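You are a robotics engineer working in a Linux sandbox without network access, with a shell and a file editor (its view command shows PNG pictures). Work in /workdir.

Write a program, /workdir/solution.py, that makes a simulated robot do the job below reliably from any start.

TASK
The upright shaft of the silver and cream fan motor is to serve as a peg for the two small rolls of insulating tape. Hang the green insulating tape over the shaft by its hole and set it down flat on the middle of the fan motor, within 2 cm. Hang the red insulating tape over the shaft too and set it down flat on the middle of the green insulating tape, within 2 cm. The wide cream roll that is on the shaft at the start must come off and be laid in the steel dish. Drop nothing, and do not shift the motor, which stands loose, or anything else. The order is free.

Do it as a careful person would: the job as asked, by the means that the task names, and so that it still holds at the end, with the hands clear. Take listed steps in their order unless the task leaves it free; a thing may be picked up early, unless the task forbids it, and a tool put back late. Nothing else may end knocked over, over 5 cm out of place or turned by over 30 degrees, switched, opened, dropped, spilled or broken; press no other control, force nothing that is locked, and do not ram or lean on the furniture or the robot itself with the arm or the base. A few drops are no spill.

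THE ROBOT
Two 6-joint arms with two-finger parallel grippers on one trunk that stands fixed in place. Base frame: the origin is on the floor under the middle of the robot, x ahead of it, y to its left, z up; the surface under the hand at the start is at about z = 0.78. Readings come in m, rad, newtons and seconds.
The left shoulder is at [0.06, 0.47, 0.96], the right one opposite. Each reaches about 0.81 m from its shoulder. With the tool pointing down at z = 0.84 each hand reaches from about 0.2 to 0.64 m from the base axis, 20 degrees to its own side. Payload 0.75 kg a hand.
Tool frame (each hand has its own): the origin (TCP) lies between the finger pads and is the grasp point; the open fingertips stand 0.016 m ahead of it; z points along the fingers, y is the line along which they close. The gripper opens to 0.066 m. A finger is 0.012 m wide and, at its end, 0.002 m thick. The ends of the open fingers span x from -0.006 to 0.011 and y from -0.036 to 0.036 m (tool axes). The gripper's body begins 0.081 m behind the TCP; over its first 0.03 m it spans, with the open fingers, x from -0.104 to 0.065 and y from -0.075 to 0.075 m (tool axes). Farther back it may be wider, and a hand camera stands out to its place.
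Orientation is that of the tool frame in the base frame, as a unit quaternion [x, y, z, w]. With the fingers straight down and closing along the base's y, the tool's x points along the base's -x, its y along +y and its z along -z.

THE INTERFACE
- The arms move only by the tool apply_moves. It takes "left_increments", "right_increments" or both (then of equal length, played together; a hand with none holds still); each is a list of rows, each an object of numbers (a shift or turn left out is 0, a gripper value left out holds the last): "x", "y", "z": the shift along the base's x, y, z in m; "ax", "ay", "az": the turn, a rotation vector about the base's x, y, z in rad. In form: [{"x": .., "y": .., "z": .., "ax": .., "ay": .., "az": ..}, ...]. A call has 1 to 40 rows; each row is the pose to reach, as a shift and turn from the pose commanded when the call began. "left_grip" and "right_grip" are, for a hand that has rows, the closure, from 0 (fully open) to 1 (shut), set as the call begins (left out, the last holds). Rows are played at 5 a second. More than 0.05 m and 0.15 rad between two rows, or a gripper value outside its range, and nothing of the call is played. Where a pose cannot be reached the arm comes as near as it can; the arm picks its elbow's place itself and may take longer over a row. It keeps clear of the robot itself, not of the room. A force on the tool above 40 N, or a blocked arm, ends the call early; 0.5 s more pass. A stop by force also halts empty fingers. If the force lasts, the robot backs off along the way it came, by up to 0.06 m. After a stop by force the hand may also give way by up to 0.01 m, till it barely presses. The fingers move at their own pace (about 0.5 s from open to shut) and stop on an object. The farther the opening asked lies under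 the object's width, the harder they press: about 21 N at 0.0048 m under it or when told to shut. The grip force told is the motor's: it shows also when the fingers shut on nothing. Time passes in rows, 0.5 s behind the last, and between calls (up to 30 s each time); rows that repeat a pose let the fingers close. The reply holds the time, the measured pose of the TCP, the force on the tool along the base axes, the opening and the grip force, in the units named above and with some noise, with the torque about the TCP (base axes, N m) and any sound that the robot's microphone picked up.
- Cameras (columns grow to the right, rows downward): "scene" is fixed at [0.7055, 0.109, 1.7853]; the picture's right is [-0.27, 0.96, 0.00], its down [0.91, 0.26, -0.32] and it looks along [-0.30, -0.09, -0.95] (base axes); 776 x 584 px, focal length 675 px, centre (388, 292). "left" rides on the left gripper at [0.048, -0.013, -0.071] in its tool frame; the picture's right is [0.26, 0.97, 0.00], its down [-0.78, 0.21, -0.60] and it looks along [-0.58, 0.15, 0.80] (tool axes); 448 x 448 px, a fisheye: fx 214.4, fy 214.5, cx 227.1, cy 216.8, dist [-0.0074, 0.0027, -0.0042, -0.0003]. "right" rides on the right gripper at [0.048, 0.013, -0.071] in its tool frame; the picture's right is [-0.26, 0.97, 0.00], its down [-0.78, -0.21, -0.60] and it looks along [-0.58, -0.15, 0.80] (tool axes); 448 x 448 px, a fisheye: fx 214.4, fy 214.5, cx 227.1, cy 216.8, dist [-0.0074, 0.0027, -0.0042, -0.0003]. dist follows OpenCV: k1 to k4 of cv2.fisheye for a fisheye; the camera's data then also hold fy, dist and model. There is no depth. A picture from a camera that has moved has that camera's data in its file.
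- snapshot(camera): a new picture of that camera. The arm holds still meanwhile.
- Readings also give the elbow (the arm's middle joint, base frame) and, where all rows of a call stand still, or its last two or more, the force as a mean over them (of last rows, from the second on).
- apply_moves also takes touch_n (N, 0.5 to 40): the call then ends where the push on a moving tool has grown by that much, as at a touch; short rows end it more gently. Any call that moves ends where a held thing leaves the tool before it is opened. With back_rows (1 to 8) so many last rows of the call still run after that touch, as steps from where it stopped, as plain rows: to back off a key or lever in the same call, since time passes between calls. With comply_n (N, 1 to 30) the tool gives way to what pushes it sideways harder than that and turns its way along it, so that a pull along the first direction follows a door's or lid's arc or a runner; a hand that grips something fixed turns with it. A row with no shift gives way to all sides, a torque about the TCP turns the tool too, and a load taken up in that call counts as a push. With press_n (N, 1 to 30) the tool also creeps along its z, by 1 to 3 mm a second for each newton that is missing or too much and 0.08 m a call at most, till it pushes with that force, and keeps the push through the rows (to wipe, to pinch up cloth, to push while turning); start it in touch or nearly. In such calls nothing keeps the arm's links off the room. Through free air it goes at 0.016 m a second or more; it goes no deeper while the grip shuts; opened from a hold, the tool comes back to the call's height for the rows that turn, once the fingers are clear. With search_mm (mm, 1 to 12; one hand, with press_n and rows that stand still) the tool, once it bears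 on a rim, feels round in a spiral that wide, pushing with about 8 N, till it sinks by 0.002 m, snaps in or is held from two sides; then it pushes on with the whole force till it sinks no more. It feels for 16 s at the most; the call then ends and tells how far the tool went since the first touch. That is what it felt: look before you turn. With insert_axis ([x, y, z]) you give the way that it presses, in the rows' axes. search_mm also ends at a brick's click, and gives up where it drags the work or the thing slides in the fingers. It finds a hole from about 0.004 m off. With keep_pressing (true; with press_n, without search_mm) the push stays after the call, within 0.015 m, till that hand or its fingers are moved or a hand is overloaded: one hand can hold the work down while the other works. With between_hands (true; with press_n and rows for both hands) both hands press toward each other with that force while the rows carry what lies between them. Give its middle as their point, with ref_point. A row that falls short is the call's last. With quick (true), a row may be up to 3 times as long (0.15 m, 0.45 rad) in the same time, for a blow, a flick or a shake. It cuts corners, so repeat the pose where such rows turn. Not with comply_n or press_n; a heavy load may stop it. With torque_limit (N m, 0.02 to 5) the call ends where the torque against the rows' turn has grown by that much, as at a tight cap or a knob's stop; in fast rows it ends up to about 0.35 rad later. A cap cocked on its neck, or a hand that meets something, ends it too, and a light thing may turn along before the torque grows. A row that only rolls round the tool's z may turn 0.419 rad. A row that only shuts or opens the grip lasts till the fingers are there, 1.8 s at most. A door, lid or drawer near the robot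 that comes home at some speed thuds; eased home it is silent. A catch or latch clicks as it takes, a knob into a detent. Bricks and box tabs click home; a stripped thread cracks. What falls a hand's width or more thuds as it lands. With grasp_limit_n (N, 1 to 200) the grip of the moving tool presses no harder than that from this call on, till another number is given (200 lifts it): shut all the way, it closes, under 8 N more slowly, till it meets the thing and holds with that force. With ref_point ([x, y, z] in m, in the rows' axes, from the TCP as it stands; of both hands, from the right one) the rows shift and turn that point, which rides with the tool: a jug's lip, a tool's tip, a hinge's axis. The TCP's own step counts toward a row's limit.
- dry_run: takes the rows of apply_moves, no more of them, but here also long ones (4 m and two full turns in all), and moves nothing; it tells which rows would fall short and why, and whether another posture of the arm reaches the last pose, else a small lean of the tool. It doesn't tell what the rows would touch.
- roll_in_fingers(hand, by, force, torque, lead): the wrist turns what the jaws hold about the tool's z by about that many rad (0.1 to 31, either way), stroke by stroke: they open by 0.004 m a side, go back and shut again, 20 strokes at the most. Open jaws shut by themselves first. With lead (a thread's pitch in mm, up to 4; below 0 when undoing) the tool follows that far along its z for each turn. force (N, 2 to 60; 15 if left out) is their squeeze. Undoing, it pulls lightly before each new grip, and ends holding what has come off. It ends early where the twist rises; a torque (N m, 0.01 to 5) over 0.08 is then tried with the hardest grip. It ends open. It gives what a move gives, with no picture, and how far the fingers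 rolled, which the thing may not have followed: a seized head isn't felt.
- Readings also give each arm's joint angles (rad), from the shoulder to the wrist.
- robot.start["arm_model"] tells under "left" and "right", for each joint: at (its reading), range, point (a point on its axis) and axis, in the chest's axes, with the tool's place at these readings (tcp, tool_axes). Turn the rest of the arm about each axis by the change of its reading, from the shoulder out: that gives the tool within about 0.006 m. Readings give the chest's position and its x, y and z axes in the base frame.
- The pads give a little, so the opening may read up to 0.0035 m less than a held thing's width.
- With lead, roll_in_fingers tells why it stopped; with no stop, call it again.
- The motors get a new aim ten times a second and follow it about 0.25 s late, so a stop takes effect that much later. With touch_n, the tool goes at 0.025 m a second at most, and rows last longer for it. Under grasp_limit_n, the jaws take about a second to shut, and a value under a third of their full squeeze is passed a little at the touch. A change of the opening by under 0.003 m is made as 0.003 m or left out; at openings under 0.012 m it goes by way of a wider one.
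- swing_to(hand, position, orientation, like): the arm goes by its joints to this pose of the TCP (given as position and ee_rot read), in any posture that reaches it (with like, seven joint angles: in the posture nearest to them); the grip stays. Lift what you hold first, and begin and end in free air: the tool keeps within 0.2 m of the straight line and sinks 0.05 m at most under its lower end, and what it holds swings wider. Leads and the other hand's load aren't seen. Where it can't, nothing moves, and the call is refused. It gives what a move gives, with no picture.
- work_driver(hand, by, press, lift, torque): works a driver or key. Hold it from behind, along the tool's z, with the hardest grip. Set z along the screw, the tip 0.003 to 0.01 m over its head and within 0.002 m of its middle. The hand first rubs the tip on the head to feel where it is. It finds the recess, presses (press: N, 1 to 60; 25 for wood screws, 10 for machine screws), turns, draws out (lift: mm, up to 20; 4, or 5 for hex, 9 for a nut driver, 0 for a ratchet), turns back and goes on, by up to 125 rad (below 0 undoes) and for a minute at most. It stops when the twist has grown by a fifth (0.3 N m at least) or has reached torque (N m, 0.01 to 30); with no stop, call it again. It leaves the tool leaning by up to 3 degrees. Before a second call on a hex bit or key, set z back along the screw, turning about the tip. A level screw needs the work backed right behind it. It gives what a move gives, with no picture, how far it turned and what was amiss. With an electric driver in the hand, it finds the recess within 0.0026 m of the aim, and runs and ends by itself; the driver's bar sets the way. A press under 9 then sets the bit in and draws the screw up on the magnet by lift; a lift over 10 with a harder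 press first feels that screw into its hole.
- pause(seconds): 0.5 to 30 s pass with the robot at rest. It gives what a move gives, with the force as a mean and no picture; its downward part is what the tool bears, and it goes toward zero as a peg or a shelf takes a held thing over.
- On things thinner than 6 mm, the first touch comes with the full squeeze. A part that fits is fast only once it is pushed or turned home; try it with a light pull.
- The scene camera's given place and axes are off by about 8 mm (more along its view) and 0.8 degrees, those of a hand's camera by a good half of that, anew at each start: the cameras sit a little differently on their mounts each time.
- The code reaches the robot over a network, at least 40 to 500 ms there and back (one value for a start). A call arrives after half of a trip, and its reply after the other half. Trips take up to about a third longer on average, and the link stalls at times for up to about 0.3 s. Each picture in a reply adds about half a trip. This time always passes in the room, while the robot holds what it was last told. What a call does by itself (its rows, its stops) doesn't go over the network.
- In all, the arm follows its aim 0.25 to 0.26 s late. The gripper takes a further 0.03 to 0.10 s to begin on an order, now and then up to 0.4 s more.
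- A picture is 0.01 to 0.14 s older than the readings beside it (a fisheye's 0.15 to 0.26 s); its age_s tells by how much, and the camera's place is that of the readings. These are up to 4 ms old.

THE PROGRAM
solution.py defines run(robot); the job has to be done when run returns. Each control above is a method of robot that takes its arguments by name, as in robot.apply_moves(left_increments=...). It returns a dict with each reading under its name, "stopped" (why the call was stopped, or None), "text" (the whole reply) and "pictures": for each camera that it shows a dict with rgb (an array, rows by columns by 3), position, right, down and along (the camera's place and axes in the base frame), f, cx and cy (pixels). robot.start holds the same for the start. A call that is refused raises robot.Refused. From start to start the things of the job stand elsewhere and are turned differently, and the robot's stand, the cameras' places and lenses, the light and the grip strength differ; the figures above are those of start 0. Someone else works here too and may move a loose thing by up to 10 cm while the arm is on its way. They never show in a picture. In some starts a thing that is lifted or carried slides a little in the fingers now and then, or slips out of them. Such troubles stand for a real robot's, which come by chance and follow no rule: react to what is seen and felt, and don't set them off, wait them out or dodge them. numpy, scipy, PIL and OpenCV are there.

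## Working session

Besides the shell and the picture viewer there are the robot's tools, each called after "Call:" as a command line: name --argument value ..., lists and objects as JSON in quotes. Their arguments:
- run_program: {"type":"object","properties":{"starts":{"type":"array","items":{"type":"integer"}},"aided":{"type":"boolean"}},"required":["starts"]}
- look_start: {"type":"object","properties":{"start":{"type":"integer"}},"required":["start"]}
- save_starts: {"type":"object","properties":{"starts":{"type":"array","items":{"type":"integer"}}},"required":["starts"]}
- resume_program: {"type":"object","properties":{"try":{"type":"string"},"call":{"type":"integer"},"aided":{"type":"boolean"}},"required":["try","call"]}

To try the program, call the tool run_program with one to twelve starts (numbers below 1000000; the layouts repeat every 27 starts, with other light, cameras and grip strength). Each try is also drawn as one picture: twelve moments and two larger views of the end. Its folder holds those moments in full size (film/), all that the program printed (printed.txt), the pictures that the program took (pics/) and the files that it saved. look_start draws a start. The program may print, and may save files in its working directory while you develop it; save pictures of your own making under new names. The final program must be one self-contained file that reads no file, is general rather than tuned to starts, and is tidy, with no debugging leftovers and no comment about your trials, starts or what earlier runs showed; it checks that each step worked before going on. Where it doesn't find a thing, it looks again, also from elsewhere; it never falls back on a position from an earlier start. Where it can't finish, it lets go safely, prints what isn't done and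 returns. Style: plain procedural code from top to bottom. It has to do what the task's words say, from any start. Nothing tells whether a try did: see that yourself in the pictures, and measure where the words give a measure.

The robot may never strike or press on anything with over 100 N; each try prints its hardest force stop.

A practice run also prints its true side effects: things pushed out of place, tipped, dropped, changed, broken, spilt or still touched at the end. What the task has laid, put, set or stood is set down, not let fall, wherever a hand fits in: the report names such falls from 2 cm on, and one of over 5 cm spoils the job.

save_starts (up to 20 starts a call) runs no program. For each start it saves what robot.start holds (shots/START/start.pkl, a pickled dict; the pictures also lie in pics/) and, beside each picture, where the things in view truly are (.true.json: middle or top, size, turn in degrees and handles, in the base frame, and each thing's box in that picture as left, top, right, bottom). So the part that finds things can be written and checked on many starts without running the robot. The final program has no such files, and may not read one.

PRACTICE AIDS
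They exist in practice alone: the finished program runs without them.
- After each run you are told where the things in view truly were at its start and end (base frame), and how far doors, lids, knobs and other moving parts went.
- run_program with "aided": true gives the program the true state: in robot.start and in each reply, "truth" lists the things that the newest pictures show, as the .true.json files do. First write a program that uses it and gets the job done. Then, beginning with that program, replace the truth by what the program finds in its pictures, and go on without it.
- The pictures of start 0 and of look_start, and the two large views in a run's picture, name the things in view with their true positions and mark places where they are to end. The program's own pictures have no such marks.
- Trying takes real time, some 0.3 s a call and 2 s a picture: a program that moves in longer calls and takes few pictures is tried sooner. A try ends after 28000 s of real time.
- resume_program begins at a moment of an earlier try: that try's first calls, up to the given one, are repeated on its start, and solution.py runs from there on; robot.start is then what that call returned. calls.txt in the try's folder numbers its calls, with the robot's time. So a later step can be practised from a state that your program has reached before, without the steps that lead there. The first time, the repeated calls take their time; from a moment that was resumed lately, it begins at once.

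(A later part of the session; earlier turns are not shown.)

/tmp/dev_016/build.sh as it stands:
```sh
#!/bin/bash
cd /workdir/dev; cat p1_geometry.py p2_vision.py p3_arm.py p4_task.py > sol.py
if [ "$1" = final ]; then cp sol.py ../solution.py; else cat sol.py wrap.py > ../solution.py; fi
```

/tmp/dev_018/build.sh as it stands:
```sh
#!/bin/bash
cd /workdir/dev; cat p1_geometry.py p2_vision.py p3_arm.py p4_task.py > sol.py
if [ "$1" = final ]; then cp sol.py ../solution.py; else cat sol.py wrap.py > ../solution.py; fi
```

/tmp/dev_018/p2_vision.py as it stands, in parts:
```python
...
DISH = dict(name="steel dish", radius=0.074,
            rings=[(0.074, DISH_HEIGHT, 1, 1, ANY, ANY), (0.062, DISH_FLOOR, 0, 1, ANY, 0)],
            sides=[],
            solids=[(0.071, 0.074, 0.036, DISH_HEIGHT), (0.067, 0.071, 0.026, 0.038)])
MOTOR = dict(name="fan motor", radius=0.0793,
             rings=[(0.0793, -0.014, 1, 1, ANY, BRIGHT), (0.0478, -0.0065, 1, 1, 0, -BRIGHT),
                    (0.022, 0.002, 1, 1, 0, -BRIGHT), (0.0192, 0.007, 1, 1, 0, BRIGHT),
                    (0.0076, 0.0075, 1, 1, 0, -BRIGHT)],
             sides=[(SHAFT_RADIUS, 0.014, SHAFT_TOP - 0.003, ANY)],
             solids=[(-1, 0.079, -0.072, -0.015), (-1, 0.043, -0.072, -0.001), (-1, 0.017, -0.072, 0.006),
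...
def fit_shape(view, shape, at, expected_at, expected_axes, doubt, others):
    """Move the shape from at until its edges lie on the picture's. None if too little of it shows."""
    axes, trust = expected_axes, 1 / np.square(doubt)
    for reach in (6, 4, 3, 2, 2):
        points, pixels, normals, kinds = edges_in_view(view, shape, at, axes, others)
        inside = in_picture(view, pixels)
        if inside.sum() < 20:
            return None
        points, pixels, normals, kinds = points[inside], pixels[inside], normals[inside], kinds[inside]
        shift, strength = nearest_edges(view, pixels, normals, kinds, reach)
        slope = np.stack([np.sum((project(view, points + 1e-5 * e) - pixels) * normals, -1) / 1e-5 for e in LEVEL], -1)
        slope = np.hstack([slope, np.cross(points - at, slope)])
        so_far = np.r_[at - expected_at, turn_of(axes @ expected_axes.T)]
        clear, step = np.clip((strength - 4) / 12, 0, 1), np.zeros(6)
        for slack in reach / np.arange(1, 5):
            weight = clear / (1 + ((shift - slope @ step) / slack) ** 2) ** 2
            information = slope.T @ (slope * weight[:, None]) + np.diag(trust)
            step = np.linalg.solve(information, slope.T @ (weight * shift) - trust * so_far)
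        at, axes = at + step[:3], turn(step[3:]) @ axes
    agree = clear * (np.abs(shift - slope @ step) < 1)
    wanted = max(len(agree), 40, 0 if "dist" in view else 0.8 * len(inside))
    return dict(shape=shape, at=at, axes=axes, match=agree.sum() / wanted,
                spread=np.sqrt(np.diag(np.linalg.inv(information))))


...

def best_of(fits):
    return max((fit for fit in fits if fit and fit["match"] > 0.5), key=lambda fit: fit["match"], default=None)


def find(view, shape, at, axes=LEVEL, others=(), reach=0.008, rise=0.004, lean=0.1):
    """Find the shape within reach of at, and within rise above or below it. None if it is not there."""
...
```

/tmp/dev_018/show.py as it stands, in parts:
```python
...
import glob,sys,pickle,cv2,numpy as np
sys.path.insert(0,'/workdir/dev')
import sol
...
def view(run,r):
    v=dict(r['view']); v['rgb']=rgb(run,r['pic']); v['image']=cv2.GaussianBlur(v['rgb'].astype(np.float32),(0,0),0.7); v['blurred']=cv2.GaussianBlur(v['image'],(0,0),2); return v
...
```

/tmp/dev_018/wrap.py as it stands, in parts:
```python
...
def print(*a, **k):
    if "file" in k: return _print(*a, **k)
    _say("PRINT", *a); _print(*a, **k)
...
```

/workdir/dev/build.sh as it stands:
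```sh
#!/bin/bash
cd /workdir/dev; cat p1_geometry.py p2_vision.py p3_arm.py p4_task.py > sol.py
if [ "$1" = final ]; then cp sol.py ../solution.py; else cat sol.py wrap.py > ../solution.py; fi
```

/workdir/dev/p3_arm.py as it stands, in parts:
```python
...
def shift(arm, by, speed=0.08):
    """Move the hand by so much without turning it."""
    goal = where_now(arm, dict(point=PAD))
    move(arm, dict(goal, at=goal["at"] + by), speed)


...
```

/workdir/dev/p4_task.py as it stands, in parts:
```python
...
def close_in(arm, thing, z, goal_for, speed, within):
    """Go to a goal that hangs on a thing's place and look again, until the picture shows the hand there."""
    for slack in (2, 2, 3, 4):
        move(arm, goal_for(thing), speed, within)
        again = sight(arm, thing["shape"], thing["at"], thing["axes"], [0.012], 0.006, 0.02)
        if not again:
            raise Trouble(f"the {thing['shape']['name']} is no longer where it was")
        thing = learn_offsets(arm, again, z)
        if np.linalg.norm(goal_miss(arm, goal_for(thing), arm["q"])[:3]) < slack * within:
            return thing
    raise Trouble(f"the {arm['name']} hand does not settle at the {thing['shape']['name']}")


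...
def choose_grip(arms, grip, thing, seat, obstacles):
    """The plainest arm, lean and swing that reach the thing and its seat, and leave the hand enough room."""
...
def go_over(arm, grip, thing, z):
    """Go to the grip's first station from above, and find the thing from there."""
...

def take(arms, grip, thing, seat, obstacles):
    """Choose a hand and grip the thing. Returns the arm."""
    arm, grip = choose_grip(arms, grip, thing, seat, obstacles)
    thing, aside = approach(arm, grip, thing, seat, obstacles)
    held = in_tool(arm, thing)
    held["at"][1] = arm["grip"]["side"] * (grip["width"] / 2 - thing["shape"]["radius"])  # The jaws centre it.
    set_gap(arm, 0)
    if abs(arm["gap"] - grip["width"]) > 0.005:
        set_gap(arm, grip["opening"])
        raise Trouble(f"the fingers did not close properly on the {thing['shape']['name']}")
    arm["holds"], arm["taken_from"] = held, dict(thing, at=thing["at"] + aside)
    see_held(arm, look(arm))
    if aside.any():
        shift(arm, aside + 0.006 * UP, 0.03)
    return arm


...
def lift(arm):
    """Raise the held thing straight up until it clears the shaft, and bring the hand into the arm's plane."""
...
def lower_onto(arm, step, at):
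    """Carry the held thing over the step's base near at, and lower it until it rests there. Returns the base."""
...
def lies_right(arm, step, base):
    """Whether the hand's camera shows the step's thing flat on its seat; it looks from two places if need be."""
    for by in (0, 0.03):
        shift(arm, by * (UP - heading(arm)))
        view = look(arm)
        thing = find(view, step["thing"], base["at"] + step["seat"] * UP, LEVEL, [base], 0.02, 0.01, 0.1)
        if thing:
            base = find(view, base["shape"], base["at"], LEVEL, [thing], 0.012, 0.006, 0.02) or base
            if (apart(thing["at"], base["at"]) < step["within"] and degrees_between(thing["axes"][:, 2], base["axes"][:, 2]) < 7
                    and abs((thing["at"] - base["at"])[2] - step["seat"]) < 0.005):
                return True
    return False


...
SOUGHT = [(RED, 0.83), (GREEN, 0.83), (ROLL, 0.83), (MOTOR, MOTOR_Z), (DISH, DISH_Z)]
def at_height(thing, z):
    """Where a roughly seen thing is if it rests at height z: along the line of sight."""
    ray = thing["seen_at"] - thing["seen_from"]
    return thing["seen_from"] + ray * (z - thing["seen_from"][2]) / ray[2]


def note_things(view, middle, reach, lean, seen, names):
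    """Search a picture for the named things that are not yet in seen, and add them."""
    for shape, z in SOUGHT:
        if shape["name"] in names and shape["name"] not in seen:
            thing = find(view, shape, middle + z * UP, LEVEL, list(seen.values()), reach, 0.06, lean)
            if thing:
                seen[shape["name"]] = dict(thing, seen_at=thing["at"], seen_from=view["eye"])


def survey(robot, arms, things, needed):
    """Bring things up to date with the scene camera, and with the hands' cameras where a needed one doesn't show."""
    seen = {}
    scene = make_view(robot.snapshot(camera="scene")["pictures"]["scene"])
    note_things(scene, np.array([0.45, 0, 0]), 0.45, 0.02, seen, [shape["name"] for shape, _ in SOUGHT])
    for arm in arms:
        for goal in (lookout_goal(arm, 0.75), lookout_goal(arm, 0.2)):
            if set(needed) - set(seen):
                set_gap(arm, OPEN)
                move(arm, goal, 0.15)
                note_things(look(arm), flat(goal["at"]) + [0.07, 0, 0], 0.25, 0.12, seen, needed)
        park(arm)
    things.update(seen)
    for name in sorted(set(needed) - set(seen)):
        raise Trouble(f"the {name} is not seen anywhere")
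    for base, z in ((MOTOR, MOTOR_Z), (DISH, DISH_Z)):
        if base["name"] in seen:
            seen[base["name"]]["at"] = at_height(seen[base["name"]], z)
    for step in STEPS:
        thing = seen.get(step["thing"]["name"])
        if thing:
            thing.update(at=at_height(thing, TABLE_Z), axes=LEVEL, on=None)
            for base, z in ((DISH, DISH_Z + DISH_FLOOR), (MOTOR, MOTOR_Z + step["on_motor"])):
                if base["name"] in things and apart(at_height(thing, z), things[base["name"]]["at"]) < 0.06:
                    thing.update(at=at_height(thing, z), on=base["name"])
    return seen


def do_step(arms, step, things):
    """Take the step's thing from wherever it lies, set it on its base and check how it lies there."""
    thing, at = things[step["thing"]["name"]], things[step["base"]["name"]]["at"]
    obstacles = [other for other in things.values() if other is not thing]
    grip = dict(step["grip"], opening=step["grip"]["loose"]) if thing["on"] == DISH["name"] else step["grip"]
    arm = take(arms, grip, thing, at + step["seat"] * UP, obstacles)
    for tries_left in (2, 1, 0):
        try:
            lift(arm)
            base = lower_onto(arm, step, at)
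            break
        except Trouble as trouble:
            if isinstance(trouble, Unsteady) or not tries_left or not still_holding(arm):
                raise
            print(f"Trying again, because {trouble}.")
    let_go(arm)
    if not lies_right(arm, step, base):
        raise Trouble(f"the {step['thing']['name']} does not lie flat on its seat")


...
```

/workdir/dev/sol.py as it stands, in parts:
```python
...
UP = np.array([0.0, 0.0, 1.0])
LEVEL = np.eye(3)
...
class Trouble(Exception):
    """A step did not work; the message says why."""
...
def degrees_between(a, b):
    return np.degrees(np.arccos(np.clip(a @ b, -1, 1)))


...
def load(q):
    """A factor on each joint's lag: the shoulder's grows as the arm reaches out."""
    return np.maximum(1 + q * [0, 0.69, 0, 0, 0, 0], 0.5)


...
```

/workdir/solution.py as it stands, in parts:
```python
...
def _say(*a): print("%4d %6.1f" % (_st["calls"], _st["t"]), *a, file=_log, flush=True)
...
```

```bash
cd /workdir; cat > /tmp/ci.py <<'E'
import sys,glob,pickle,collections; sys.path.insert(0,'/workdir/dev')
import show, numpy as np
from sol import *
D=collections.defaultdict(list)
for d in sorted(glob.glob('/workdir/runs/01[6-9]_*')):
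    run=d.split('/')[-1]
    for r in show.load(run):
        if r['fit'] and tuple(r['args'][2])==(0.012,0.006,0.02):
            D[r['name']].append((round(float(degrees_between(r['fit']['axes'][:,2],r['args'][1][:,2])),1),run[1:].replace('_start','s'),r['n']))
for k,v in D.items(): print(k,len(v),sorted(v)[::-1][:14])
E
python /tmp/ci.py; cat > /tmp/sc3.py <<'E'
import pickle,numpy as np,collections
O=pickle.load(open('/tmp/sc0.pkl','rb'))+pickle.load(open('/tmp/sc1.pkl','rb'))
N=collections.defaultdict(list);F=collections.defaultdict(list)
for run,pic,n,name,fits in O:
    if not fits: continue
    b=max(fits,key=lambda f:f[0])
    if b[0]>0.5: N[name].append(b[1])
    for f in fits:
        if np.linalg.norm(f[3]-b[3])>12: F[name].append((round(f[0]*min(1,f[1]/110),2),f[1],run[2:].replace('_start','s'),n,f[3].round().tolist(),round(f[4],2)))
for k in N: print(k,sorted(N[k])[:6],sorted(F[k])[::-1][:6])
E
python /tmp/sc3.py
```

```text
cream roll 203 [(5.4, '19s62', 193), (5.1, '19s62', 214), (4.7, '19s62', 192), (4.6, '19s62', 190), (4.2, '19s62', 213), (4.2, '18s34', 75), (4.1, '19s62', 191), (3.0, '18s34', 90), (2.8, '19s62', 212), (2.6, '19s62', 215), (1.9, '18s34', 55), (1.7, '18s34', 56), (1.6, '16s8', 25), (1.4, '18s34', 29)]
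steel dish 185 [(1.8, '18s42', 24), (1.8, '16s8', 37), (1.7, '17s34', 38), (1.5, '16s5', 17), (1.4, '18s48', 21), (1.4, '18s28', 31), (1.4, '17s28', 33), (1.4, '16s8', 39), (1.3, '19s35', 37), (1.3, '18s42', 25), (1.3, '17s34', 36), (1.3, '17s28', 42), (1.2, '19s59', 38), (1.2, '19s35', 40)]
green tape 157 [(1.5, '17s23', 41), (1.4, '16s18', 34), (1.1, '18s23', 50), (1.0, '19s32', 69), (1.0, '18s42', 36), (0.9, '17s32', 83), (0.8, '19s35', 58), (0.8, '18s39', 35), (0.7, '19s8', 51), (0.7, '19s59', 46), (0.7, '18s34', 128), (0.7, '18s32', 43), (0.7, '17s34', 55), (0.7, '17s32', 71)]
fan motor 377 [(1.6, '16s21', 78), (1.4, '19s34', 93), (1.3, '19s61', 57), (1.3, '16s22', 82), (1.2, '19s32', 129), (1.2, '18s34', 179), (1.2, '17s32', 123), (1.2, '16s5', 86), (1.2, '16s21', 80), (1.1, '18s47', 76), (1.1, '16s5', 82), (1.0, '18s48', 65), (1.0, '18s32', 97), (1.0, '18s32', 94)]
red tape 171 [(2.3, '17s23', 101), (1.2, '17s31', 68), (1.2, '17s23', 102), (1.1, '16s16', 64), (0.8, '18s42', 54), (0.8, '17s31', 70), (0.7, '19s8', 101), (0.7, '19s59', 76), (0.7, '19s34', 75), (0.7, '19s34', 64), (0.7, '18s36', 72), (0.7, '17s34', 82), (0.7, '17s27', 63), (0.7, '17s17', 63)]
red tape [181, 181, 183, 183, 184, 184] [(0.25, 189, '8s39', 0, [103.0, 426.0], np.float64(0.8)), (0.25, 105, '9s28', 0, [85.0, 575.0], np.float64(0.85)), (0.25, 105, '8s28', 0, [85.0, 575.0], np.float64(0.85)), (0.24, 189, '8s39', 77, [103.0, 426.0], np.float64(0.8)), (0.24, 105, '9s28', 75, [85.0, 575.0], np.float64(0.85)), (0.23, 189, '8s39', 51, [103.0, 426.0], np.float64(0.8))]
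green tape [144, 144, 144, 183, 184, 185] [(0.29, 189, '9s35', 51, [77.0, 251.0], np.float64(0.85)), (0.29, 189, '8s35', 47, [77.0, 251.0], np.float64(0.85)), (0.27, 187, '8s52', 72, [200.0, 506.0], np.float64(0.85)), (0.26, 187, '8s28', 46, [504.0, 499.0], np.float64(0.81)), (0.25, 187, '8s28', 46, [495.0, 531.0], np.float64(0.77)), (0.23, 189, '8s5', 43, [673.0, 252.0], np.float64(0.83))]
cream roll [88, 138, 144, 144, 144, 149] [(0.55, 180, '9s59', 69, [414.0, 286.0], np.float64(0.9)), (0.55, 158, '9s32', 134, [272.0, 352.0], np.float64(0.79)), (0.55, 158, '8s32', 103, [272.0, 352.0], np.float64(0.79)), (0.54, 187, '8s5', 44, [417.0, 286.0], np.float64(0.93)), (0.54, 156, '8s39', 53, [359.0, 325.0], np.float64(0.78)), (0.53, 161, '8s52', 73, [363.0, 327.0], np.float64(0.84))]
fan motor [171, 171, 175, 177, 180, 180] [(0.56, 161, '8s39', 54, [390.0, 508.0], np.float64(0.87)), (0.52, 182, '9s32', 101, [392.0, 451.0], np.float64(0.85)), (0.49, 171, '9s32', 135, [402.0, 444.0], np.float64(0.9)), (0.48, 231, '8s52', 74, [390.0, 506.0], np.float64(0.79)), (0.48, 231, '8s52', 56, [390.0, 506.0], np.float64(0.79)), (0.48, 199, '9s28', 78, [379.0, 400.0], np.float64(0.85))]
steel dish [82, 91, 91, 92, 93, 93] [(0.59, 116, '8s23', 4, [431.0, 344.0], np.float64(0.84)), (0.5, 144, '9s62', 156, [342.0, 343.0], np.float64(0.79)), (0.48, 121, '8s52', 4, [377.0, 336.0], np.float64(0.83)), (0.46, 117, '9s61', 49, [452.0, 503.0], np.float64(0.78)), (0.45, 117, '9s61', 66, [452.0, 503.0], np.float64(0.78)), (0.43, 72, '8s47', 4, [363.0, 290.0], np.float64(0.8))]
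```

```bash
cd /workdir; python - <<'E'
def rep(a,b,n=1):
    global s
    assert s.count(a)==n,(a,s.count(a))
    s=s.replace(a,b)
p='dev/p2_vision.py'; s=open(p).read()
rep('''    wanted = max(len(agree), 40, 0 if "dist" in view else 0.8 * len(inside))
''','''    wanted = max(len(agree), 40 if "dist" in view else max(90, 0.8 * len(inside)))
''')
rep('''def best_of(fits):
    return max((fit for fit in fits if fit and fit["match"] > 0.5), key=lambda fit: fit["match"], default=None)''','''def best_of(fits, least=0.5):
    return max((fit for fit in fits if fit and fit["match"] > least), key=lambda fit: fit["match"], default=None)''')
open(p,'w').write(s)

p='dev/p4_task.py'; s=open(p).read()
rep('''            raise Trouble(f"the {thing['shape']['name']} is no longer where it was")
''','''            raise Trouble(f"the {thing['shape']['name']} is no longer where it was")
        if degrees_between(again["axes"][:, 2], thing["axes"][:, 2]) > 3:
            raise Trouble(f"the {thing['shape']['name']} tips as the hand comes near")
''')
rep('''def note_things(view, middle, reach, lean, seen, names):
    """Search a picture for the named things that are not yet in seen, and add them."""
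    for shape, z in SOUGHT:
        if shape["name"] in names and shape["name"] not in seen:
            thing = find(view, shape, middle + z * UP, LEVEL, list(seen.values()), reach, 0.06, lean)
            if thing:
                seen[shape["name"]] = dict(thing, seen_at=thing["at"], seen_from=view["eye"])
''','''def note_things(view, middle, reach, lean, names, known, seen):
    """Search a picture for the named things that are not yet in seen, and add them."""
    for shape, z in SOUGHT:
        name, others = shape["name"], list(seen.values())
        if name in names and name not in seen:
            fits = [best_of([find(view, shape, middle + z * UP, LEVEL, others, reach, 0.06, lean)], 0.6)]
            # What lies on a base hides much of it, so a weaker likeness will do where that base last stood.
            if name in known and name in (MOTOR["name"], DISH["name"]):
                fits.append(find(view, shape, known[name]["seen_at"], LEVEL, others, 0.02, 0.03, lean))
            thing = best_of(fits)
            if thing:
                seen[name] = dict(thing, seen_at=thing["at"], seen_from=view["eye"])
''')
rep('''note_things(scene, np.array([0.45, 0, 0]), 0.45, 0.02, seen, [shape["name"] for shape, _ in SOUGHT])''','''note_things(scene, np.array([0.45, 0, 0]), 0.45, 0.02, [shape["name"] for shape, _ in SOUGHT], things, seen)''')
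rep('''0.25, 0.12, seen, needed)''','''0.25, 0.12, needed, things, seen)''')
rep('''def do_step(arms, step, things):
    """Take the step's thing from wherever it lies, set it on its base and check how it lies there."""
    thing, at = things[step["thing"]["name"]], things[step["base"]["name"]]["at"]
    obstacles = [other for other in things.values() if other is not thing]
    grip = dict(step["grip"], opening=step["grip"]["loose"]) if thing["on"] == DISH["name"] else step["grip"]
    arm = take(arms, grip, thing, at + step["seat"] * UP, obstacles)
    for tries_left in (2, 1, 0):
        try:
            lift(arm)
            base = lower_onto(arm, step, at)
''','''def do_step(arms, step, things):
    """Take the step's thing from wherever it lies, set it on its base and check how it lies there."""
    thing, base = things[step["thing"]["name"]], things[step["base"]["name"]]
    seat, obstacles = base["at"] + step["seat"] * UP, [other for other in things.values() if other is not thing]
    grip = dict(step["grip"], opening=step["grip"]["loose"]) if thing["on"] == DISH["name"] else step["grip"]
    arm, grip = choose_grip(arms, grip, thing, seat, obstacles)
    if thing["on"] == step["base"]["name"]:
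        misjudged = go_over(arm, grip, thing, None)["at"] - thing["at"]
        if lies_right(arm, step, dict(base, at=base["at"] + misjudged)):
            return
    take(arm, grip, thing, seat, obstacles)
    for tries_left in (2, 1, 0):
        try:
            lift(arm)
            base = lower_onto(arm, step, base["at"])
''')
rep('''def take(arms, grip, thing, seat, obstacles):
    """Choose a hand and grip the thing. Returns the arm."""
    arm, grip = choose_grip(arms, grip, thing, seat, obstacles)
''','''def take(arm, grip, thing, seat, obstacles):
    """Grip the thing, check the grip, and draw the thing clear of its neighbours."""
''')
rep('''        shift(arm, aside + 0.006 * UP, 0.03)
    return arm
''','''        shift(arm, aside + 0.006 * UP, 0.03)
''')
open(p,'w').write(s)
E
grep -n "offset_doubt" dev/p*.py; dev/build.sh; sed -n '/^def survey/,/^def do_step/p' dev/p4_task.py
```

```text
dev/p3_arm.py:253:        arm["offset_doubt"] += np.eye(6) * (0.002 + 0.015 * min(1, np.linalg.norm(arm["q"] - arm["last_look"]))) ** 2
dev/p3_arm.py:261:    gain = arm["offset_doubt"] @ slope.T @ np.linalg.inv(slope @ arm["offset_doubt"] @ slope.T + noise)
dev/p3_arm.py:263:    arm["offset_doubt"] = (np.eye(6) - gain @ slope) @ arm["offset_doubt"]
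dev/p4_task.py:43:            arm["offset_doubt"] = np.eye(6) * 0.05 ** 2
def survey(robot, arms, things, needed):
    """Bring things up to date with the scene camera, and with the hands' cameras where a needed one doesn't show."""
    seen = {}
    scene = make_view(robot.snapshot(camera="scene")["pictures"]["scene"])
    note_things(scene, np.array([0.45, 0, 0]), 0.45, 0.02, [shape["name"] for shape, _ in SOUGHT], things, seen)
    for arm in arms:
        for goal in (lookout_goal(arm, 0.75), lookout_goal(arm, 0.2)):
            if set(needed) - set(seen):
                set_gap(arm, OPEN)
                move(arm, goal, 0.15)
                note_things(look(arm), flat(goal["at"]) + [0.07, 0, 0], 0.25, 0.12, needed, things, seen)
        park(arm)
    things.update(seen)
    for name in sorted(set(needed) - set(seen)):
        raise Trouble(f"the {name} is not seen anywhere")
    for base, z in ((MOTOR, MOTOR_Z), (DISH, DISH_Z)):
        if base["name"] in seen:
            seen[base["name"]]["at"] = at_height(seen[base["name"]], z)
    for step in STEPS:
        thing = seen.get(step["thing"]["name"])
        if thing:
            thing.update(at=at_height(thing, TABLE_Z), axes=LEVEL, on=None)
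            for base, z in ((DISH, DISH_Z + DISH_FLOOR), (MOTOR, MOTOR_Z + step["on_motor"])):
                if base["name"] in things and apart(at_height(thing, z), things[base["name"]]["at"]) < 0.06:
                    thing.update(at=at_height(thing, z), on=base["name"])
    return seen


def do_step(arms, step, things):
```

```bash
cd /workdir; python - <<'E'
def rep(a,b,n=1):
    global s
    assert s.count(a)==n,(a,s.count(a))
    s=s.replace(a,b)
p='dev/p4_task.py'; s=open(p).read()
rep('''    for name in sorted(set(needed) - set(seen)):
        raise Trouble(f"the {name} is not seen anywhere")
''','')
rep('''                    thing.update(at=at_height(thing, z), on=base["name"])
    return seen
''','''                    thing.update(at=at_height(thing, z), on=base["name"])
    for name in needed:
        if name not in seen:
            raise Trouble(f"the {name} is not seen anywhere")
    return seen
''')
rep('''base = find(view, base["shape"], base["at"], LEVEL, [thing], 0.012, 0.006, 0.02) or base''','''base = find(view, step["base"], base["at"], LEVEL, [thing], 0.012, 0.006, 0.02) or base''')
open(p,'w').write(s)
E
cat > dev/fault_check.py <<'E'


# ---- fault injection: the first check of each step reports failure
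_lies, _failed = lies_right, set()
def lies_right(arm, step, base):
    r = _lies(arm, step, base); _say("LIES", r)
    if step["words"] not in _failed:
        _failed.add(step["words"]); return False
    return r
E
dev/build.sh; cat dev/fault_check.py >> solution.py
```

```text
(no output)
```

Call:
run_program --starts '[62,28,47]' --aided true

```text
start 62: the program ran to its end; ended at 423 s after 249 calls; force stops 0; side effects: none; picture: runs/020_start62/film.png
truly, at the start (base frame, m): masking tape middle [0.45, 0.05, 0.864], turned -90.0 degrees; screw dish top [0.593, 0.239, 0.796], turned -76.0 degrees; insulating tape middle [0.375, -0.136, 0.789], turned -57.0 degrees; ceiling fan motor middle [0.45, 0.05, 0.821], turned -90.0 degrees; insulating tape middle [0.485, -0.079, 0.789], turned 86.0 degrees; fan motor shaft middle [0.45, 0.05, 0.911], turned to -0.0 degrees (shut 0.0, open 360.0); steel parts dish middle [0.593, 0.239, 0.803], turned -76.0 degrees
truly, at the end (base frame, m): masking tape middle [0.59, 0.236, 0.808], turned -154.0 degrees; screw dish top [0.593, 0.239, 0.796], turned -76.0 degrees; insulating tape middle [0.449, 0.052, 0.872], turned -50.0 degrees; ceiling fan motor middle [0.45, 0.05, 0.821], turned -90.0 degrees; insulating tape middle [0.449, 0.052, 0.891], turned 96.0 degrees; test socket switch middle [0.623, -0.723, 0.834], turned to -9.0 degrees (shut -9.0, open 9.0); steel parts dish middle [0.593, 0.239, 0.803], turned -76.0 degrees
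truly, parts that move: fan motor shaft turns from 0 (shut) to 360 (open) degrees: -0 at the start, -0 to -0 on the way, -0 at the end; test socket switch turns from -9 (shut) to 9 (open) degrees: -9 at the start, -9 to -9 on the way, -9 at the end; steel terminal screw turns from 0 (shut) to 1080 (open) degrees: 0 at the start, 0 to 0 on the way, 0 at the end; brass terminal screw turns from 0 (shut) to 1080 (open) degrees: 360 at the start, 360 to 360 on the way, 360 at the end; bit case lid turns from 0 (shut) to 165 (open) degrees: -0 at the start, -0 to -0 on the way, -0 at the end; pliers handle turns from 0 (shut) to 32 (open) degrees: 0 at the start, 0 to 0 on the way, 0 at the end
Starting the step afresh, because the arm was stopped in row 4 (left hand): the held thing left the tool; the commanded pose is now the measured one.
Starting the step afresh, because the arm was stopped in row 8 (left hand): the held thing left the tool; the commanded pose is now the measured one.
Starting the step afresh, because the arm was stopped in row 4 (left hand): the held thing left the tool; the commanded pose is now the measured one.
Starting the step afresh, because the arm was stopped in row 5 (left hand): the held thing left the tool; the commanded pose is now the measured one.
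Starting the step afresh, because the cream roll does not lie flat on its seat.
Starting the step afresh, because the green tape does not lie flat on its seat.
Starting the step afresh, because the red tape does not lie flat on its seat.
Done: the cream roll lies in the dish, the green tape on the motor and the red tape on the green one.

start 28: the program ran to its end; ended at 317 s after 184 calls; force stops 0; side effects: none; picture: runs/020_start28/film.png
truly, at the start (base frame, m): masking tape middle [0.45, 0.05, 0.864], turned -90.0 degrees; screw dish top [0.594, 0.331, 0.796], turned -174.0 degrees; insulating tape middle [0.309, -0.15, 0.789], turned 72.0 degrees; ceiling fan motor middle [0.45, 0.05, 0.821], turned -90.0 degrees; insulating tape middle [0.504, -0.106, 0.789], turned -89.0 degrees; fan motor shaft middle [0.45, 0.05, 0.911], turned to -0.0 degrees (shut 0.0, open 360.0); steel parts dish middle [0.594, 0.331, 0.803], turned -174.0 degrees
truly, at the end (base frame, m): masking tape middle [0.593, 0.331, 0.808], turned -64.0 degrees; screw dish top [0.594, 0.331, 0.796], turned -175.0 degrees; insulating tape middle [0.451, 0.052, 0.872], turned 89.0 degrees; ceiling fan motor middle [0.45, 0.05, 0.821], turned -90.0 degrees; insulating tape middle [0.452, 0.051, 0.891], turned -82.0 degrees; steel parts dish middle [0.594, 0.331, 0.803], turned -175.0 degrees; test socket switch middle [0.623, -0.723, 0.834], turned to -9.0 degrees (shut -9.0, open 9.0)
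truly, parts that move: fan motor shaft turns from 0 (shut) to 360 (open) degrees: -0 at the start, -0 to -0 on the way, -0 at the end; test socket switch turns from -9 (shut) to 9 (open) degrees: -9 at the start, -9 to -9 on the way, -9 at the end; steel terminal screw turns from 0 (shut) to 1080 (open) degrees: 0 at the start, 0 to 0 on the way, 0 at the end; brass terminal screw turns from 0 (shut) to 1080 (open) degrees: 360 at the start, 360 to 360 on the way, 360 at the end; bit case lid turns from 0 (shut) to 165 (open) degrees: -0 at the start, -0 to -0 on the way, -0 at the end; large fibre router front antenna turns from 4 (shut) to 95 (open) degrees: 4.4 at the start, 4.4 to 4.4 on the way, 4.4 at the end; pliers handle turns from 0 (shut) to 32 (open) degrees: 0 at the start, 0 to 0 on the way, 0 at the end
Starting the step afresh, because the cream roll does not lie flat on its seat.
Starting the step afresh, because the green tape is no longer where it was.
Starting the step afresh, because the green tape does not lie flat on its seat.
Starting the step afresh, because the red tape does not lie flat on its seat.
Done: the cream roll lies in the dish, the green tape on the motor and the red tape on the green one.

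start 47: the program ran to its end; ended at 255 s after 181 calls; force stops 0; side effects: none; picture: runs/020_start47/film.png
truly, at the start (base frame, m): masking tape middle [0.5, 0.1, 0.864], turned -90.0 degrees; screw dish top [0.64, 0.37, 0.796], turned -173.0 degrees; insulating tape middle [0.445, -0.117, 0.789], turned -81.0 degrees; ceiling fan motor middle [0.5, 0.1, 0.821], turned -90.0 degrees; insulating tape middle [0.535, -0.061, 0.789], turned 10.0 degrees; fan motor shaft middle [0.5, 0.1, 0.911], turned to -0.0 degrees (shut 0.0, open 360.0); steel parts dish middle [0.64, 0.37, 0.803], turned -173.0 degrees
truly, at the end (base frame, m): masking tape middle [0.638, 0.368, 0.808], turned -66.0 degrees; screw dish top [0.64, 0.37, 0.796], turned -173.0 degrees; insulating tape middle [0.5, 0.099, 0.872], turned -71.0 degrees; ceiling fan motor middle [0.5, 0.1, 0.821], turned -90.0 degrees; insulating tape middle [0.502, 0.101, 0.891], turned 22.0 degrees; steel parts dish middle [0.64, 0.37, 0.803], turned -173.0 degrees; test socket switch middle [0.673, -0.673, 0.834], turned to -9.0 degrees (shut -9.0, open 9.0); router supply switch middle [0.673, -0.735, 0.834], turned to -9.0 degrees (shut -9.0, open 9.0)
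truly, parts that move: fan motor shaft turns from 0 (shut) to 360 (open) degrees: -0 at the start, -0 to -0 on the way, -0 at the end; test socket switch turns from -9 (shut) to 9 (open) degrees: -9 at the start, -9 to -9 on the way, -9 at the end; steel terminal screw turns from 0 (shut) to 1080 (open) degrees: 0 at the start, 0 to 0 on the way, 0 at the end; bit case lid turns from 0 (shut) to 165 (open) degrees: -0 at the start, -0 to -0 on the way, -0 at the end; large fibre router front antenna turns from 4 (shut) to 95 (open) degrees: 4.4 at the start, 4.4 to 4.4 on the way, 4.4 at the end; pliers handle turns from 0 (shut) to 32 (open) degrees: 0 at the start, 0 to 0 on the way, 0 at the end; router supply switch turns from -9 (shut) to 9 (open) degrees: -9 at the start, -9 to -9 on the way, -9 at the end
Starting the step afresh, because the cream roll does not lie flat on its seat.
Starting the step afresh, because the green tape does not lie flat on its seat.
Starting the step afresh, because the red tape does not lie flat on its seat.
Done: the cream roll lies in the dish, the green tape on the motor and the red tape on the green one.
```

```bash
cd /workdir; grep -v "none d  tool $" runs/020_start62/log.txt | grep -v "find red\|find green\|find steel\|find fan\|offsets" | awk '$1>=15 && $1<=118' | cut -c1-175 | uniq -f4 | head -130
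```

```text
  15   30.6 move l [448.1  50.1 897.1] miss [-0.5  0.2 -0.5] [ 0.3 -0.3] n 3 q [0.74, 0.42, 1.65, -0.02, 0.44, -0.02]
  16   30.6   #11 find cream roll m0.92 at [447.8  50.6 851.9] tilt [ 0.1 -0.4] sd [0.1 0.2 0.1 0.2 0.2] d [-0.2  0.4 -0.2] tool [ 19.7 -49.4  50.2]
  19   34.6 move l [450.1  49.5 872.1] miss [-0.4 -0.6 -0.5] [ 0.  -0.1] n 3 q [0.75, 0.48, 1.65, -0.03, 0.38, -0.01]
  20   34.6   #12 find cream roll m0.87 at [451.   49.5 852.3] tilt [0.1 0.2] sd [0.1 0.2 0.1 0.2 0.1] d [ 1.  -0.1  0.3] tool [  8.9 -48.7  26.6]
  21   36.5 gap 0 -> 0.0175
  22   36.5   truth [('masking', (0.447, 0.055, 0.865), 4)]
  22   36.5   #13 find cream roll m0.52 at [447.8  57.5 854. ] tilt [-0.9  2.7] sd [0.2 0.3 0.2 0.2 0.4] d [-3.9  6.8  0.9] tool [ 14.4 -44.6  21.5]
  22   36.5   #15 find cream roll m0.85 at [448.1  54.1 853. ] tilt [-1.9  3.9] sd [0.1 0.1 0.1 0.3 0.4] d [-5.2  4.9 -1.1] tool [ 13.  -46.9  23.8]
  22   36.5   #17 find cream roll m0.85 at [448.1  54.1 853. ] tilt [-1.9  3.9] sd [0.1 0.1 0.1 0.2 0.4] d [-6.9  6.4 -2.5] tool [ 13.  -46.9  23.8]
  22   36.5   #23 find cream roll m0.86 at [448.1  54.1 853. ] tilt [-1.9  3.9] sd [0.1 0.1 0.1 0.2 0.4] d [-2.8  4.3 -3.4] tool [ 13.  -46.9  23.8]
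  23   40.1 STOPPED stopped in row 4 (left hand): the held thing left the tool; the commanded pose is now the measured one
  23   40.1 move l [448.1  54.1 893. ] miss [-0.  -2.6 -0.1] [0.1 0.6] n 1 q [0.75, 0.45, 1.51, -0.02, 0.61, -0.07]
  23   40.1 PRINT Starting the step afresh, because the arm was stopped in row 4 (left hand): the held thing left the tool; the commanded pose is now the measured one.
  24   42.1 move l [ 480.    85.1 1000. ] miss [ 2.1 -2.4 12. ] [-1.2  1.1] n 1 q [0.75, 0.37, 1.32, -0.01, 0.86, -0.07]
  26   44.2   truth [('masking', (0.449, 0.053, 0.864), 2)]
  26   44.2   #26 find cream roll m0.81 at [460.5  48.6 866.1] tilt [-0.2  0.8] sd [0.5 0.7 2.3 0.8 0.8] d [10.5 48.6 36.1] tool 
  26   44.2 GRIP left {'lean': 36, 'swing': 0, 'side': 1} cpu 0.1
  27   56.9 move l [ 458.1   45.2 1020. ] miss [ 0.2  5.  -7.7] [ 0.6 -0.8] n 1 q [0.74, 0.11, 1.7, -0.03, 0.72, -0.01]
  28   58.5 gap 0.036 -> 0.0361
  29   59.7 move l [458.1  45.2 992. ] miss [ 1.3 -0.4  3.7] [-0.3  0.2] n 1 q [0.74, 0.13, 1.75, -0.03, 0.63, -0.0]
  30   59.7   #31 find cream roll m0.82 at [449.5  51.5 851.4] tilt [-0.8  2.2] sd [0.4 0.5 0.5 0.5 0.5] d [-8.6  6.3 -0.6] tool [ 36.4 -51.5 161.3]
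  32   62.7 move l [448.3  54.7 936.3] miss [-0.6 -0.9 -0.2] [0.1 0.1] n 1 q [0.74, 0.28, 1.76, -0.01, 0.43, 0.0]
  33   62.7   #36 find cream roll m0.83 at [450.3  51.6 851.9] tilt [-0.4  1.7] sd [0.2 0.3 0.2 0.2 0.3] d [0.8 0.1 0.6] tool [ 27.3 -47.8  93.7]
  35   65.6 move l [449.9  53.  896.9] miss [ 1.5  0.1 -0.1] [-0.2 -0.2] n 2 q [0.74, 0.41, 1.7, -0.04, 0.38, 0.03]
  36   65.6   #37 find cream roll m0.92 at [450.2  52.2 851.9] tilt [-0.2  1.5] sd [0.1 0.2 0.1 0.2 0.2] d [-0.1  0.6  0. ] tool [ 21.8 -50.7  49. ]
  38   68.6 move l [450.1  52.7 871.9] miss [-0.  -0.8  0.1] [0.  0.1] n 2 q [0.74, 0.46, 1.69, -0.01, 0.33, -0.0]
  39   68.6   #38 find cream roll m0.87 at [450.5  52.1 852.1] tilt [-0.2  1.4] sd [0.1 0.2 0.1 0.2 0.1] d [ 0.3 -0.1  0.2] tool [ 10.  -49.2  26.7]
  40   70.6 gap 0 -> 0.0179
  41   70.6   truth [('masking', (0.449, 0.058, 0.865), 5)]
  41   70.6   #39 find cream roll m0.79 at [450.6  56.9 852.2] tilt [-1.1  4.4] sd [0.2 0.1 0.1 0.2 0.5] d [-3.6  2.9 -0.1] tool [ 13.7 -47.2  24. ]
  41   70.6   #41 find cream roll m0.79 at [450.6  56.9 852.2] tilt [-1.2  4.4] sd [0.2 0.1 0.1 0.2 0.5] d [-5.3  4.3 -1.1] tool [ 13.7 -47.2  24. ]
  41   70.6   #48 find cream roll m0.68 at [450.7  56.9 852.2] tilt [-1.2  4.4] sd [0.2 0.2 0.2 0.3 0.4] d [-4.6  1.8  3.1] tool [ 13.7 -47.2  24. ]
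  41   70.6   #49 find cream roll m0.78 at [450.6  56.9 852.2] tilt [-1.1  4.4] sd [0.2 0.1 0.1 0.2 0.5] d [-2.7  3.7 -3.5] tool [ 13.7 -47.2  24. ]
  43   75.4 move l [450.6  56.9 892.2] miss [ 0.9  1.7 -0.9] [-0.3 -0.7] n 2 q [0.74, 0.43, 1.55, -0.05, 0.56, -0.06]
  44   75.4   truth [('masking', (0.452, 0.059, 0.903), 1)]
  45   78.1 STOPPED stopped in row 8 (left hand): the held thing left the tool; the commanded pose is now the measured one
  45   78.1 move l [450.6  56.9 985. ] miss [-1.8 -0.9  1.1] [-0.1  0.3] n 1 q [0.74, 0.34, 1.38, -0.02, 0.82, -0.07]
  45   78.1 PRINT Starting the step afresh, because the arm was stopped in row 8 (left hand): the held thing left the tool; the commanded pose is now the measured one.
  47   80.0   truth [('masking', (0.468, 0.047, 0.863), 9)]
  47   80.0   #52 find cream roll m0.78 at [481.2  42.7 867.9] tilt [0.7 0.1] sd [0.6 0.8 2.7 0.8 0.9] d [31.2 42.7 37.9] tool 
  47   80.0 GRIP left {'lean': 44, 'swing': 0, 'side': 1} cpu 0.2
  48   93.4 move l [ 478.9   38.8 1020. ] miss [-1.1  0.6  0.5] [0.1 0.2] n 1 q [0.72, 0.1, 1.75, 0.0, 0.51, -0.04]
  49   95.0 gap 0.036 -> 0.0361
  50   96.2 move l [478.9  38.8 992. ] miss [-1.2  0.2  0.8] [-0.4 -0.1] n 1 q [0.73, 0.13, 1.81, -0.03, 0.42, -0.01]
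  51   96.2   #57 find cream roll m0.87 at [467.   46.5 851. ] tilt [ 8.5 -1.4] sd [0.4 0.4 0.5 1.1 0.3] d [-11.9   7.6  -1. ] tool [ 56.6 -51.5 152.7]
  53   99.5 move l [479.6  44.4 935. ] miss [-1.1 -1.2 -2.8] [ 0.  -0.2] n 1 q [0.72, 0.37, 1.61, -0.02, 0.52, 0.09]
  54   99.5   #62 find cream roll m0.90 at [466.6  46.3 851.2] tilt [ 8.6 -1.4] sd [0.2 0.2 0.2 0.3 0.2] d [-0.4 -0.1  0.2] tool [ 38.  -48.7  87.5]
  57  103.4 move l [473.4  45.2 895.7] miss [ 0.5 -0.   1.5] [0. 0.] n 3 q [0.72, 0.46, 1.59, -0.02, 0.45, 0.1]
  58  103.4   #63 find cream roll m0.82 at [466.7  46.5 851.2] tilt [ 8.8 -1.6] sd [0.2 0.2 0.1 0.2 0.2] d [0.1 0.1 0.1] tool [ 27.6 -49.6  48. ]
  62  108.4 move l [469.8  45.9 871. ] miss [0.9 0.3 0.8] [-0.1  0.1] n 4 q [0.73, 0.51, 1.6, -0.03, 0.39, 0.11]
  63  108.4   truth [('masking', (0.47, 0.051, 0.863), 10)]
  63  108.4   #64 find cream roll m0.83 at [468.8  50.4 850.9] tilt [9.6 0.1] sd [0.2 0.2 0.1 0.3 0.1] d [ 2.1  3.9 -0.3] tool [ 14.2 -45.8  26. ]
  65  110.9 move l [472.2  50.4 870.6] miss [ 0.3  0.4 -0.7] [-0.1  0. ] n 2 q [0.72, 0.51, 1.63, -0.03, 0.36, 0.15]
  66  110.9   truth [('masking', (0.47, 0.054, 0.863), 9)]
  66  110.9   #65 find cream roll m0.81 at [468.3  52.8 851.3] tilt [9.3 1.6] sd [0.2 0.2 0.1 0.3 0.1] d [-0.5  2.5  0.4] tool [ 13.8 -48.4  24.1]
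  67  113.0 gap 0 -> 0.0179
  68  113.0   truth [('masking', (0.469, 0.057, 0.864), 9)]
  68  113.0   #66 find cream roll m0.65 at [467.3  55.6 852.4] tilt [9.1 2.8] sd [0.2 0.2 0.1 0.9 0.3] d [-2.1  1.2 -0.6] tool [ 16.2 -47.1  23.1]
  68  113.0   #68 find cream roll m0.64 at [467.3  55.7 852.4] tilt [9.1 2.8] sd [0.2 0.2 0.1 0.9 0.3] d [-4.1  2.5 -1. ] tool [ 16.2 -47.1  23.1]
  68  113.0   #75 find cream roll m0.65 at [467.3  55.7 852.3] tilt [9.1 2.8] sd [0.2 0.2 0.1 0.9 0.3] d [-2.4  0.1  2.7] tool [ 16.2 -47.1  23.1]
  69  116.8 STOPPED stopped in row 4 (left hand): the held thing left the tool; the commanded pose is now the measured one
  69  116.8 move l [467.3  55.6 892.4] miss [ 1.4 -1.  -0.8] [0.3 0.2] n 1 q [0.72, 0.43, 1.63, 0.01, 0.35, -0.1]
  69  116.8 PRINT Starting the step afresh, because the arm was stopped in row 4 (left hand): the held thing left the tool; the commanded pose is now the measured one.
  70  118.9 move l [ 499.5   89.6 1000. ] miss [ 3.2 -4.2 12.1] [-1.2  1.2] n 1 q [0.72, 0.33, 1.46, 0.01, 0.59, -0.1]
  72  120.8   truth [('masking', (0.469, 0.057, 0.863), 9)]
  72  120.8   #79 find cream roll m0.75 at [482.3  54.7 873.2] tilt [1.1 0.8] sd [0.6 0.9 2.7 0.9 0.9] d [32.3 54.7 43.2] tool 
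  72  120.8 GRIP left {'lean': 36, 'swing': 0, 'side': 1} cpu 0.1
  73  133.0 move l [ 479.2   49.8 1020. ] miss [-2.1  3.3 -8.6] [ 1.  -0.7] n 1 q [0.71, 0.14, 1.65, -0.02, 0.73, -0.01]
  74  134.6 gap 0.036 -> 0.0361
  75  135.6 move l [479.2  49.8 992. ] miss [ 0.3 -2.5  4.4] [-0.3  0.4] n 1 q [0.71, 0.16, 1.69, -0.01, 0.64, -0.03]
  76  135.6   #84 find cream roll m0.85 at [466.8  55.7 851.2] tilt [8.7 3.2] sd [0.4 0.4 0.5 1.1 0.6] d [-12.5   5.9  -0.8] tool [ 40.  -51.3 159.7]
  78  138.8 move l [479.7  60.5 935.1] miss [ 0.4 -0.1  1.6] [-0.3  0. ] n 1 q [0.71, 0.36, 1.59, -0.02, 0.65, 0.23]
  79  138.8   #89 find cream roll m0.82 at [466.5  55.2 851.2] tilt [8.7 3.3] sd [0.2 0.2 0.3 0.3 0.3] d [-0.3 -0.6  0. ] tool [ 29.4 -50.1  95.2]
  81  141.8 move l [473.3  57.7 895.6] miss [-0.6 -0.3 -0.3] [0.2 0.1] n 2 q [0.71, 0.46, 1.57, -0.01, 0.57, 0.22]
  82  141.8   #90 find cream roll m0.81 at [466.9  55.2 851.5] tilt [8.9 3.1] sd [0.2 0.2 0.1 0.3 0.2] d [0.4 0.1 0.3] tool [ 19.8 -48.6  50. ]
  84  144.7 move l [470.   56.3 871.2] miss [-1.2  0.2 -0.9] [ 0.1 -0.1] n 2 q [0.72, 0.51, 1.58, -0.02, 0.52, 0.23]
  85  144.7   #91 find cream roll m0.82 at [466.9  55.5 851. ] tilt [9.  3.1] sd [0.2 0.2 0.1 0.3 0.2] d [-0.   0.3 -0.5] tool [  8.7 -49.   27. ]
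  86  146.7 gap 0 -> 0.0163
  87  146.7   truth [('masking', (0.464, 0.063, 0.863), 9)]
  87  146.7   #92 find cream roll m0.76 at [462.9  61.1 851.6] tilt [7.2 6.2] sd [0.2 0.1 0.1 0.7 0.6] d [-5.1  3.5  1.3] tool [ 13.3 -46.5  22.8]
  87  146.7   #94 find cream roll m0.75 at [462.9  61.1 851.6] tilt [7.1 6.2] sd [0.2 0.1 0.1 0.7 0.7] d [-7.1  4.5  0.5] tool [ 13.3 -46.5  22.8]
  87  146.7   #96 find cream roll m0.52 at [464.2  60.8 852.2] tilt [3.1 7.7] sd [0.3 0.2 0.3 0.4 1. ] d [-8.1  5.3 -0.1] tool [ 12.  -46.2  22.8]
  87  146.7   #102 find cream roll m0.75 at [462.9  61.1 851.6] tilt [7.2 6.2] sd [0.2 0.1 0.1 0.7 0.6] d [-5.   4.4 -2.1] tool [ 13.4 -46.5  22.8]
  88  151.2 STOPPED stopped in row 5 (left hand): the held thing left the tool; the commanded pose is now the measured one
  88  151.2 move l [462.9  61.1 891.6] miss [-0.   1.  -5.7] [ 0.8 -0.1] n 1 q [0.72, 0.47, 1.51, -0.01, 0.59, -0.08]
  88  151.2 PRINT Starting the step afresh, because the arm was stopped in row 5 (left hand): the held thing left the tool; the commanded pose is now the measured one.
  89  153.2 move l [ 494.4   95.6 1000. ] miss [ 2.9 -1.8  5.2] [-0.6  0.2] n 1 q [0.72, 0.39, 1.3, -0.02, 0.87, -0.07]
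  91  155.3   truth [('masking', (0.463, 0.064, 0.863), 9)]
  91  155.3   #105 find cream roll m0.77 at [476.2  62.5 873.3] tilt [0.4 1.1] sd [0.6 0.8 2.6 0.9 0.9] d [26.2 62.5 43.3] tool 
  91  155.3 GRIP left {'lean': 36, 'swing': 0, 'side': 1} cpu 0.1
  92  169.4 move l [ 473.    57.8 1020. ] miss [-5.8  0.5 -6.5] [0.8 0.1] n 1 q [0.71, 0.1, 1.7, -0.0, 0.71, -0.03]
  93  171.1 gap 0.036 -> 0.0361
  94  172.3 move l [473.   57.8 992. ] miss [-2.2 -1.1 -0.8] [ 0.3 -0. ] n 1 q [0.71, 0.13, 1.74, -0.01, 0.63, -0.03]
  95  172.3   #110 find cream roll m0.85 at [461.6  62.6 851.1] tilt [5.8 6.6] sd [0.3 0.4 0.5 0.7 0.9] d [-11.4   4.8  -0.9] tool [ 32.3 -51.3 159.1]
  97  175.5 move l [470.2  72.5 935.1] miss [1.7 0.1 1.1] [-0.3  0.3] n 1 q [0.7, 0.29, 1.74, -0.02, 0.49, 0.25]
  98  175.5   #115 find cream roll m0.84 at [461.9  61.6 851. ] tilt [5.9 6.6] sd [0.2 0.3 0.3 0.3 0.3] d [ 0.3 -1.  -0.2] tool [ 29.9 -50.8  94.7]
 100  178.4 move l [466.5  66.8 895.4] miss [ 0.1 -0.6 -0.5] [0. 0.] n 2 q [0.71, 0.41, 1.7, -0.02, 0.42, 0.25]
 101  178.4   #116 find cream roll m0.83 at [462.1  61.9 851.3] tilt [6.  6.5] sd [0.2 0.2 0.1 0.2 0.2] d [0.2 0.2 0.3] tool [ 20.5 -48.9  49.2]
 102  180.3 move l [464.2  64.1 871. ] miss [-1.1 -0.1  0.1] [ 0.3 -0.5] n 1 q [0.71, 0.47, 1.69, -0.02, 0.38, 0.25]
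 103  180.3   #117 find cream roll m0.83 at [462.4  61.9 851.2] tilt [6.1 6.4] sd [0.2 0.2 0.1 0.2 0.2] d [ 0.3  0.1 -0.1] tool [  9.1 -48.7  27.7]
 104  182.2 gap 0 -> 0.016
 105  182.2   truth [('masking', (0.458, 0.068, 0.864), 10)]
 105  182.2   #118 find cream roll m0.79 at [457.3  65.4 851.7] tilt [3.5 9. ] sd [0.2 0.2 0.1 0.4 0.9] d [-5.9  3.8  0.1] tool [ 14.8 -46.4  23.7]
 105  182.2   #120 find cream roll m0.78 at [457.3  65.4 851.7] tilt [3.5 9. ] sd [0.2 0.2 0.1 0.4 0.9] d [-8.   4.8 -0.9] tool [ 14.8 -46.4  23.7]
 105  182.2   #121 find cream roll m0.55 at [471.6  62.2 859. ] tilt [19.2 -1.1] sd [0.5 0.6 0.6 2.  0.8] d [13.1 -1.7  8.6] tool [ -1.3 -43.5  25.1]
 105  182.2   #128 find cream roll m0.80 at [457.3  65.4 851.7] tilt [3.5 9. ] sd [0.2 0.2 0.1 0.4 0.9] d [-5.6  4.6 -3.4] tool [ 14.8 -46.5  23.7]
 107  187.1 move l [457.3  65.4 891.7] miss [ 0.6  0.1 -0.1] [ 0.1 -0.3] n 2 q [0.72, 0.45, 1.53, -0.02, 0.6, -0.06]
 108  187.1   truth [('masking', (0.458, 0.066, 0.903), 0)]
 109  189.5 move l [457.3  65.4 985. ] miss [-2.2  2.4 -3.2] [ 0.3 -0.2] n 1 q [0.72, 0.35, 1.36, -0.02, 0.86, -0.05]
 110  189.5   truth [('masking', (0.456, 0.068, 0.993), 0)]
 111  191.9 move l [499.4 192.3 985. ] miss [ 0.4 -1.9 -0.3] [-0.3  0. ] n 1 q [0.49, 0.2, 1.58, -0.02, 0.78, -0.05]
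 112  191.9   truth [('masking', (0.501, 0.191, 0.994), 3)]
 112  191.9   #129 find cream roll m0.91 at [501.2 191.  982.2] tilt [-3.  -0.2] sd [0.2 0.1 0.1 0.3 0.2] d [ 0.8  0.2 -2.2] tool [ 15.6 -45.9  26. ]
 112  191.9   #131 find cream roll m0.90 at [501.2 191.  982.2] tilt [-3.  -0.2] sd [0.2 0.1 0.1 0.3 0.2] d [-1.2  1.4 -2.4] tool [ 15.6 -45.9  26. ]
 112  191.9   #133 find cream roll m0.52 at [501.6 190.7 981.6] tilt [-4.7  1.9] sd [0.3 0.2 0.2 0.5 0.4] d [-3.   2.3 -3.4] tool [ 15.5 -46.   26.8]
 112  191.9   #138 find cream roll m0.92 at [501.2 191.  982.2] tilt [-3.  -0.2] sd [0.2 0.1 0.1 0.3 0.2] d [ 0.  -1.2  0.9] tool [ 15.6 -45.9  26. ]
 112  191.9   #139 find cream roll m0.91 at [501.2 191.  982.2] tilt [-3.  -0.2] sd [0.2 0.1 0.1 0.3 0.2] d [ 1.5  1.4 -5.5] tool [ 15.6 -45.9  26. ]
 113  197.4 move l [544.2 211.9 896.7] miss [3.1 0.2 2.6] [-0.7  0.1] n 1 q [0.41, 0.37, 1.58, -0.04, 0.67, -0.0]
 114  197.4   truth [('masking', (0.54, 0.218, 0.913), 1)]
 114  197.4   #141 find cream roll m0.82 at [547.7 212.2 899.2] tilt [-0.7  0.1] sd [0.2 0.1 0.1 0.2 0.2] d [ 0.1 -0.1 -0.1] tool [ 15.6 -46.   26.1]
 114  197.4   #142 find cream roll m0.83 at [547.7 212.2 899.2] tilt [-0.7  0.1] sd [0.2 0.1 0.1 0.2 0.2] d [ 2.5 -1.1 -0.3] tool [ 15.6 -46.   26.1]
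 114  197.4   #143 find cream roll m0.81 at [547.7 212.2 899.2] tilt [-0.7  0.1] sd [0.2 0.1 0.1 0.2 0.2] d [-2.4  0.9 -0.2] tool [ 15.5 -46.   26.1]
 114  197.4   #150 find cream roll m0.83 at [547.7 212.2 899.2] tilt [-0.7  0.1] sd [0.2 0.1 0.1 0.2 0.2] d [-0.6 -1.6  3.1] tool [ 15.6 -45.9  26.1]
 114  197.4   #151 find cream roll m0.82 at [547.7 212.2 899.2] tilt [-0.7  0.1] sd [0.2 0.1 0.1 0.2 0.2] d [ 0.7  1.2 -3.4] tool [ 15.6 -46.   26.1]
 115  201.2 move l [533.2 217.4 896.1] miss [-0.7 -0.4  0.5] [0.2 0.1] n 1 q [0.41, 0.34, 1.65, -0.03, 0.64, -0.01]
 116  201.2   truth [('masking', (0.529, 0.222, 0.912), 1)]
```

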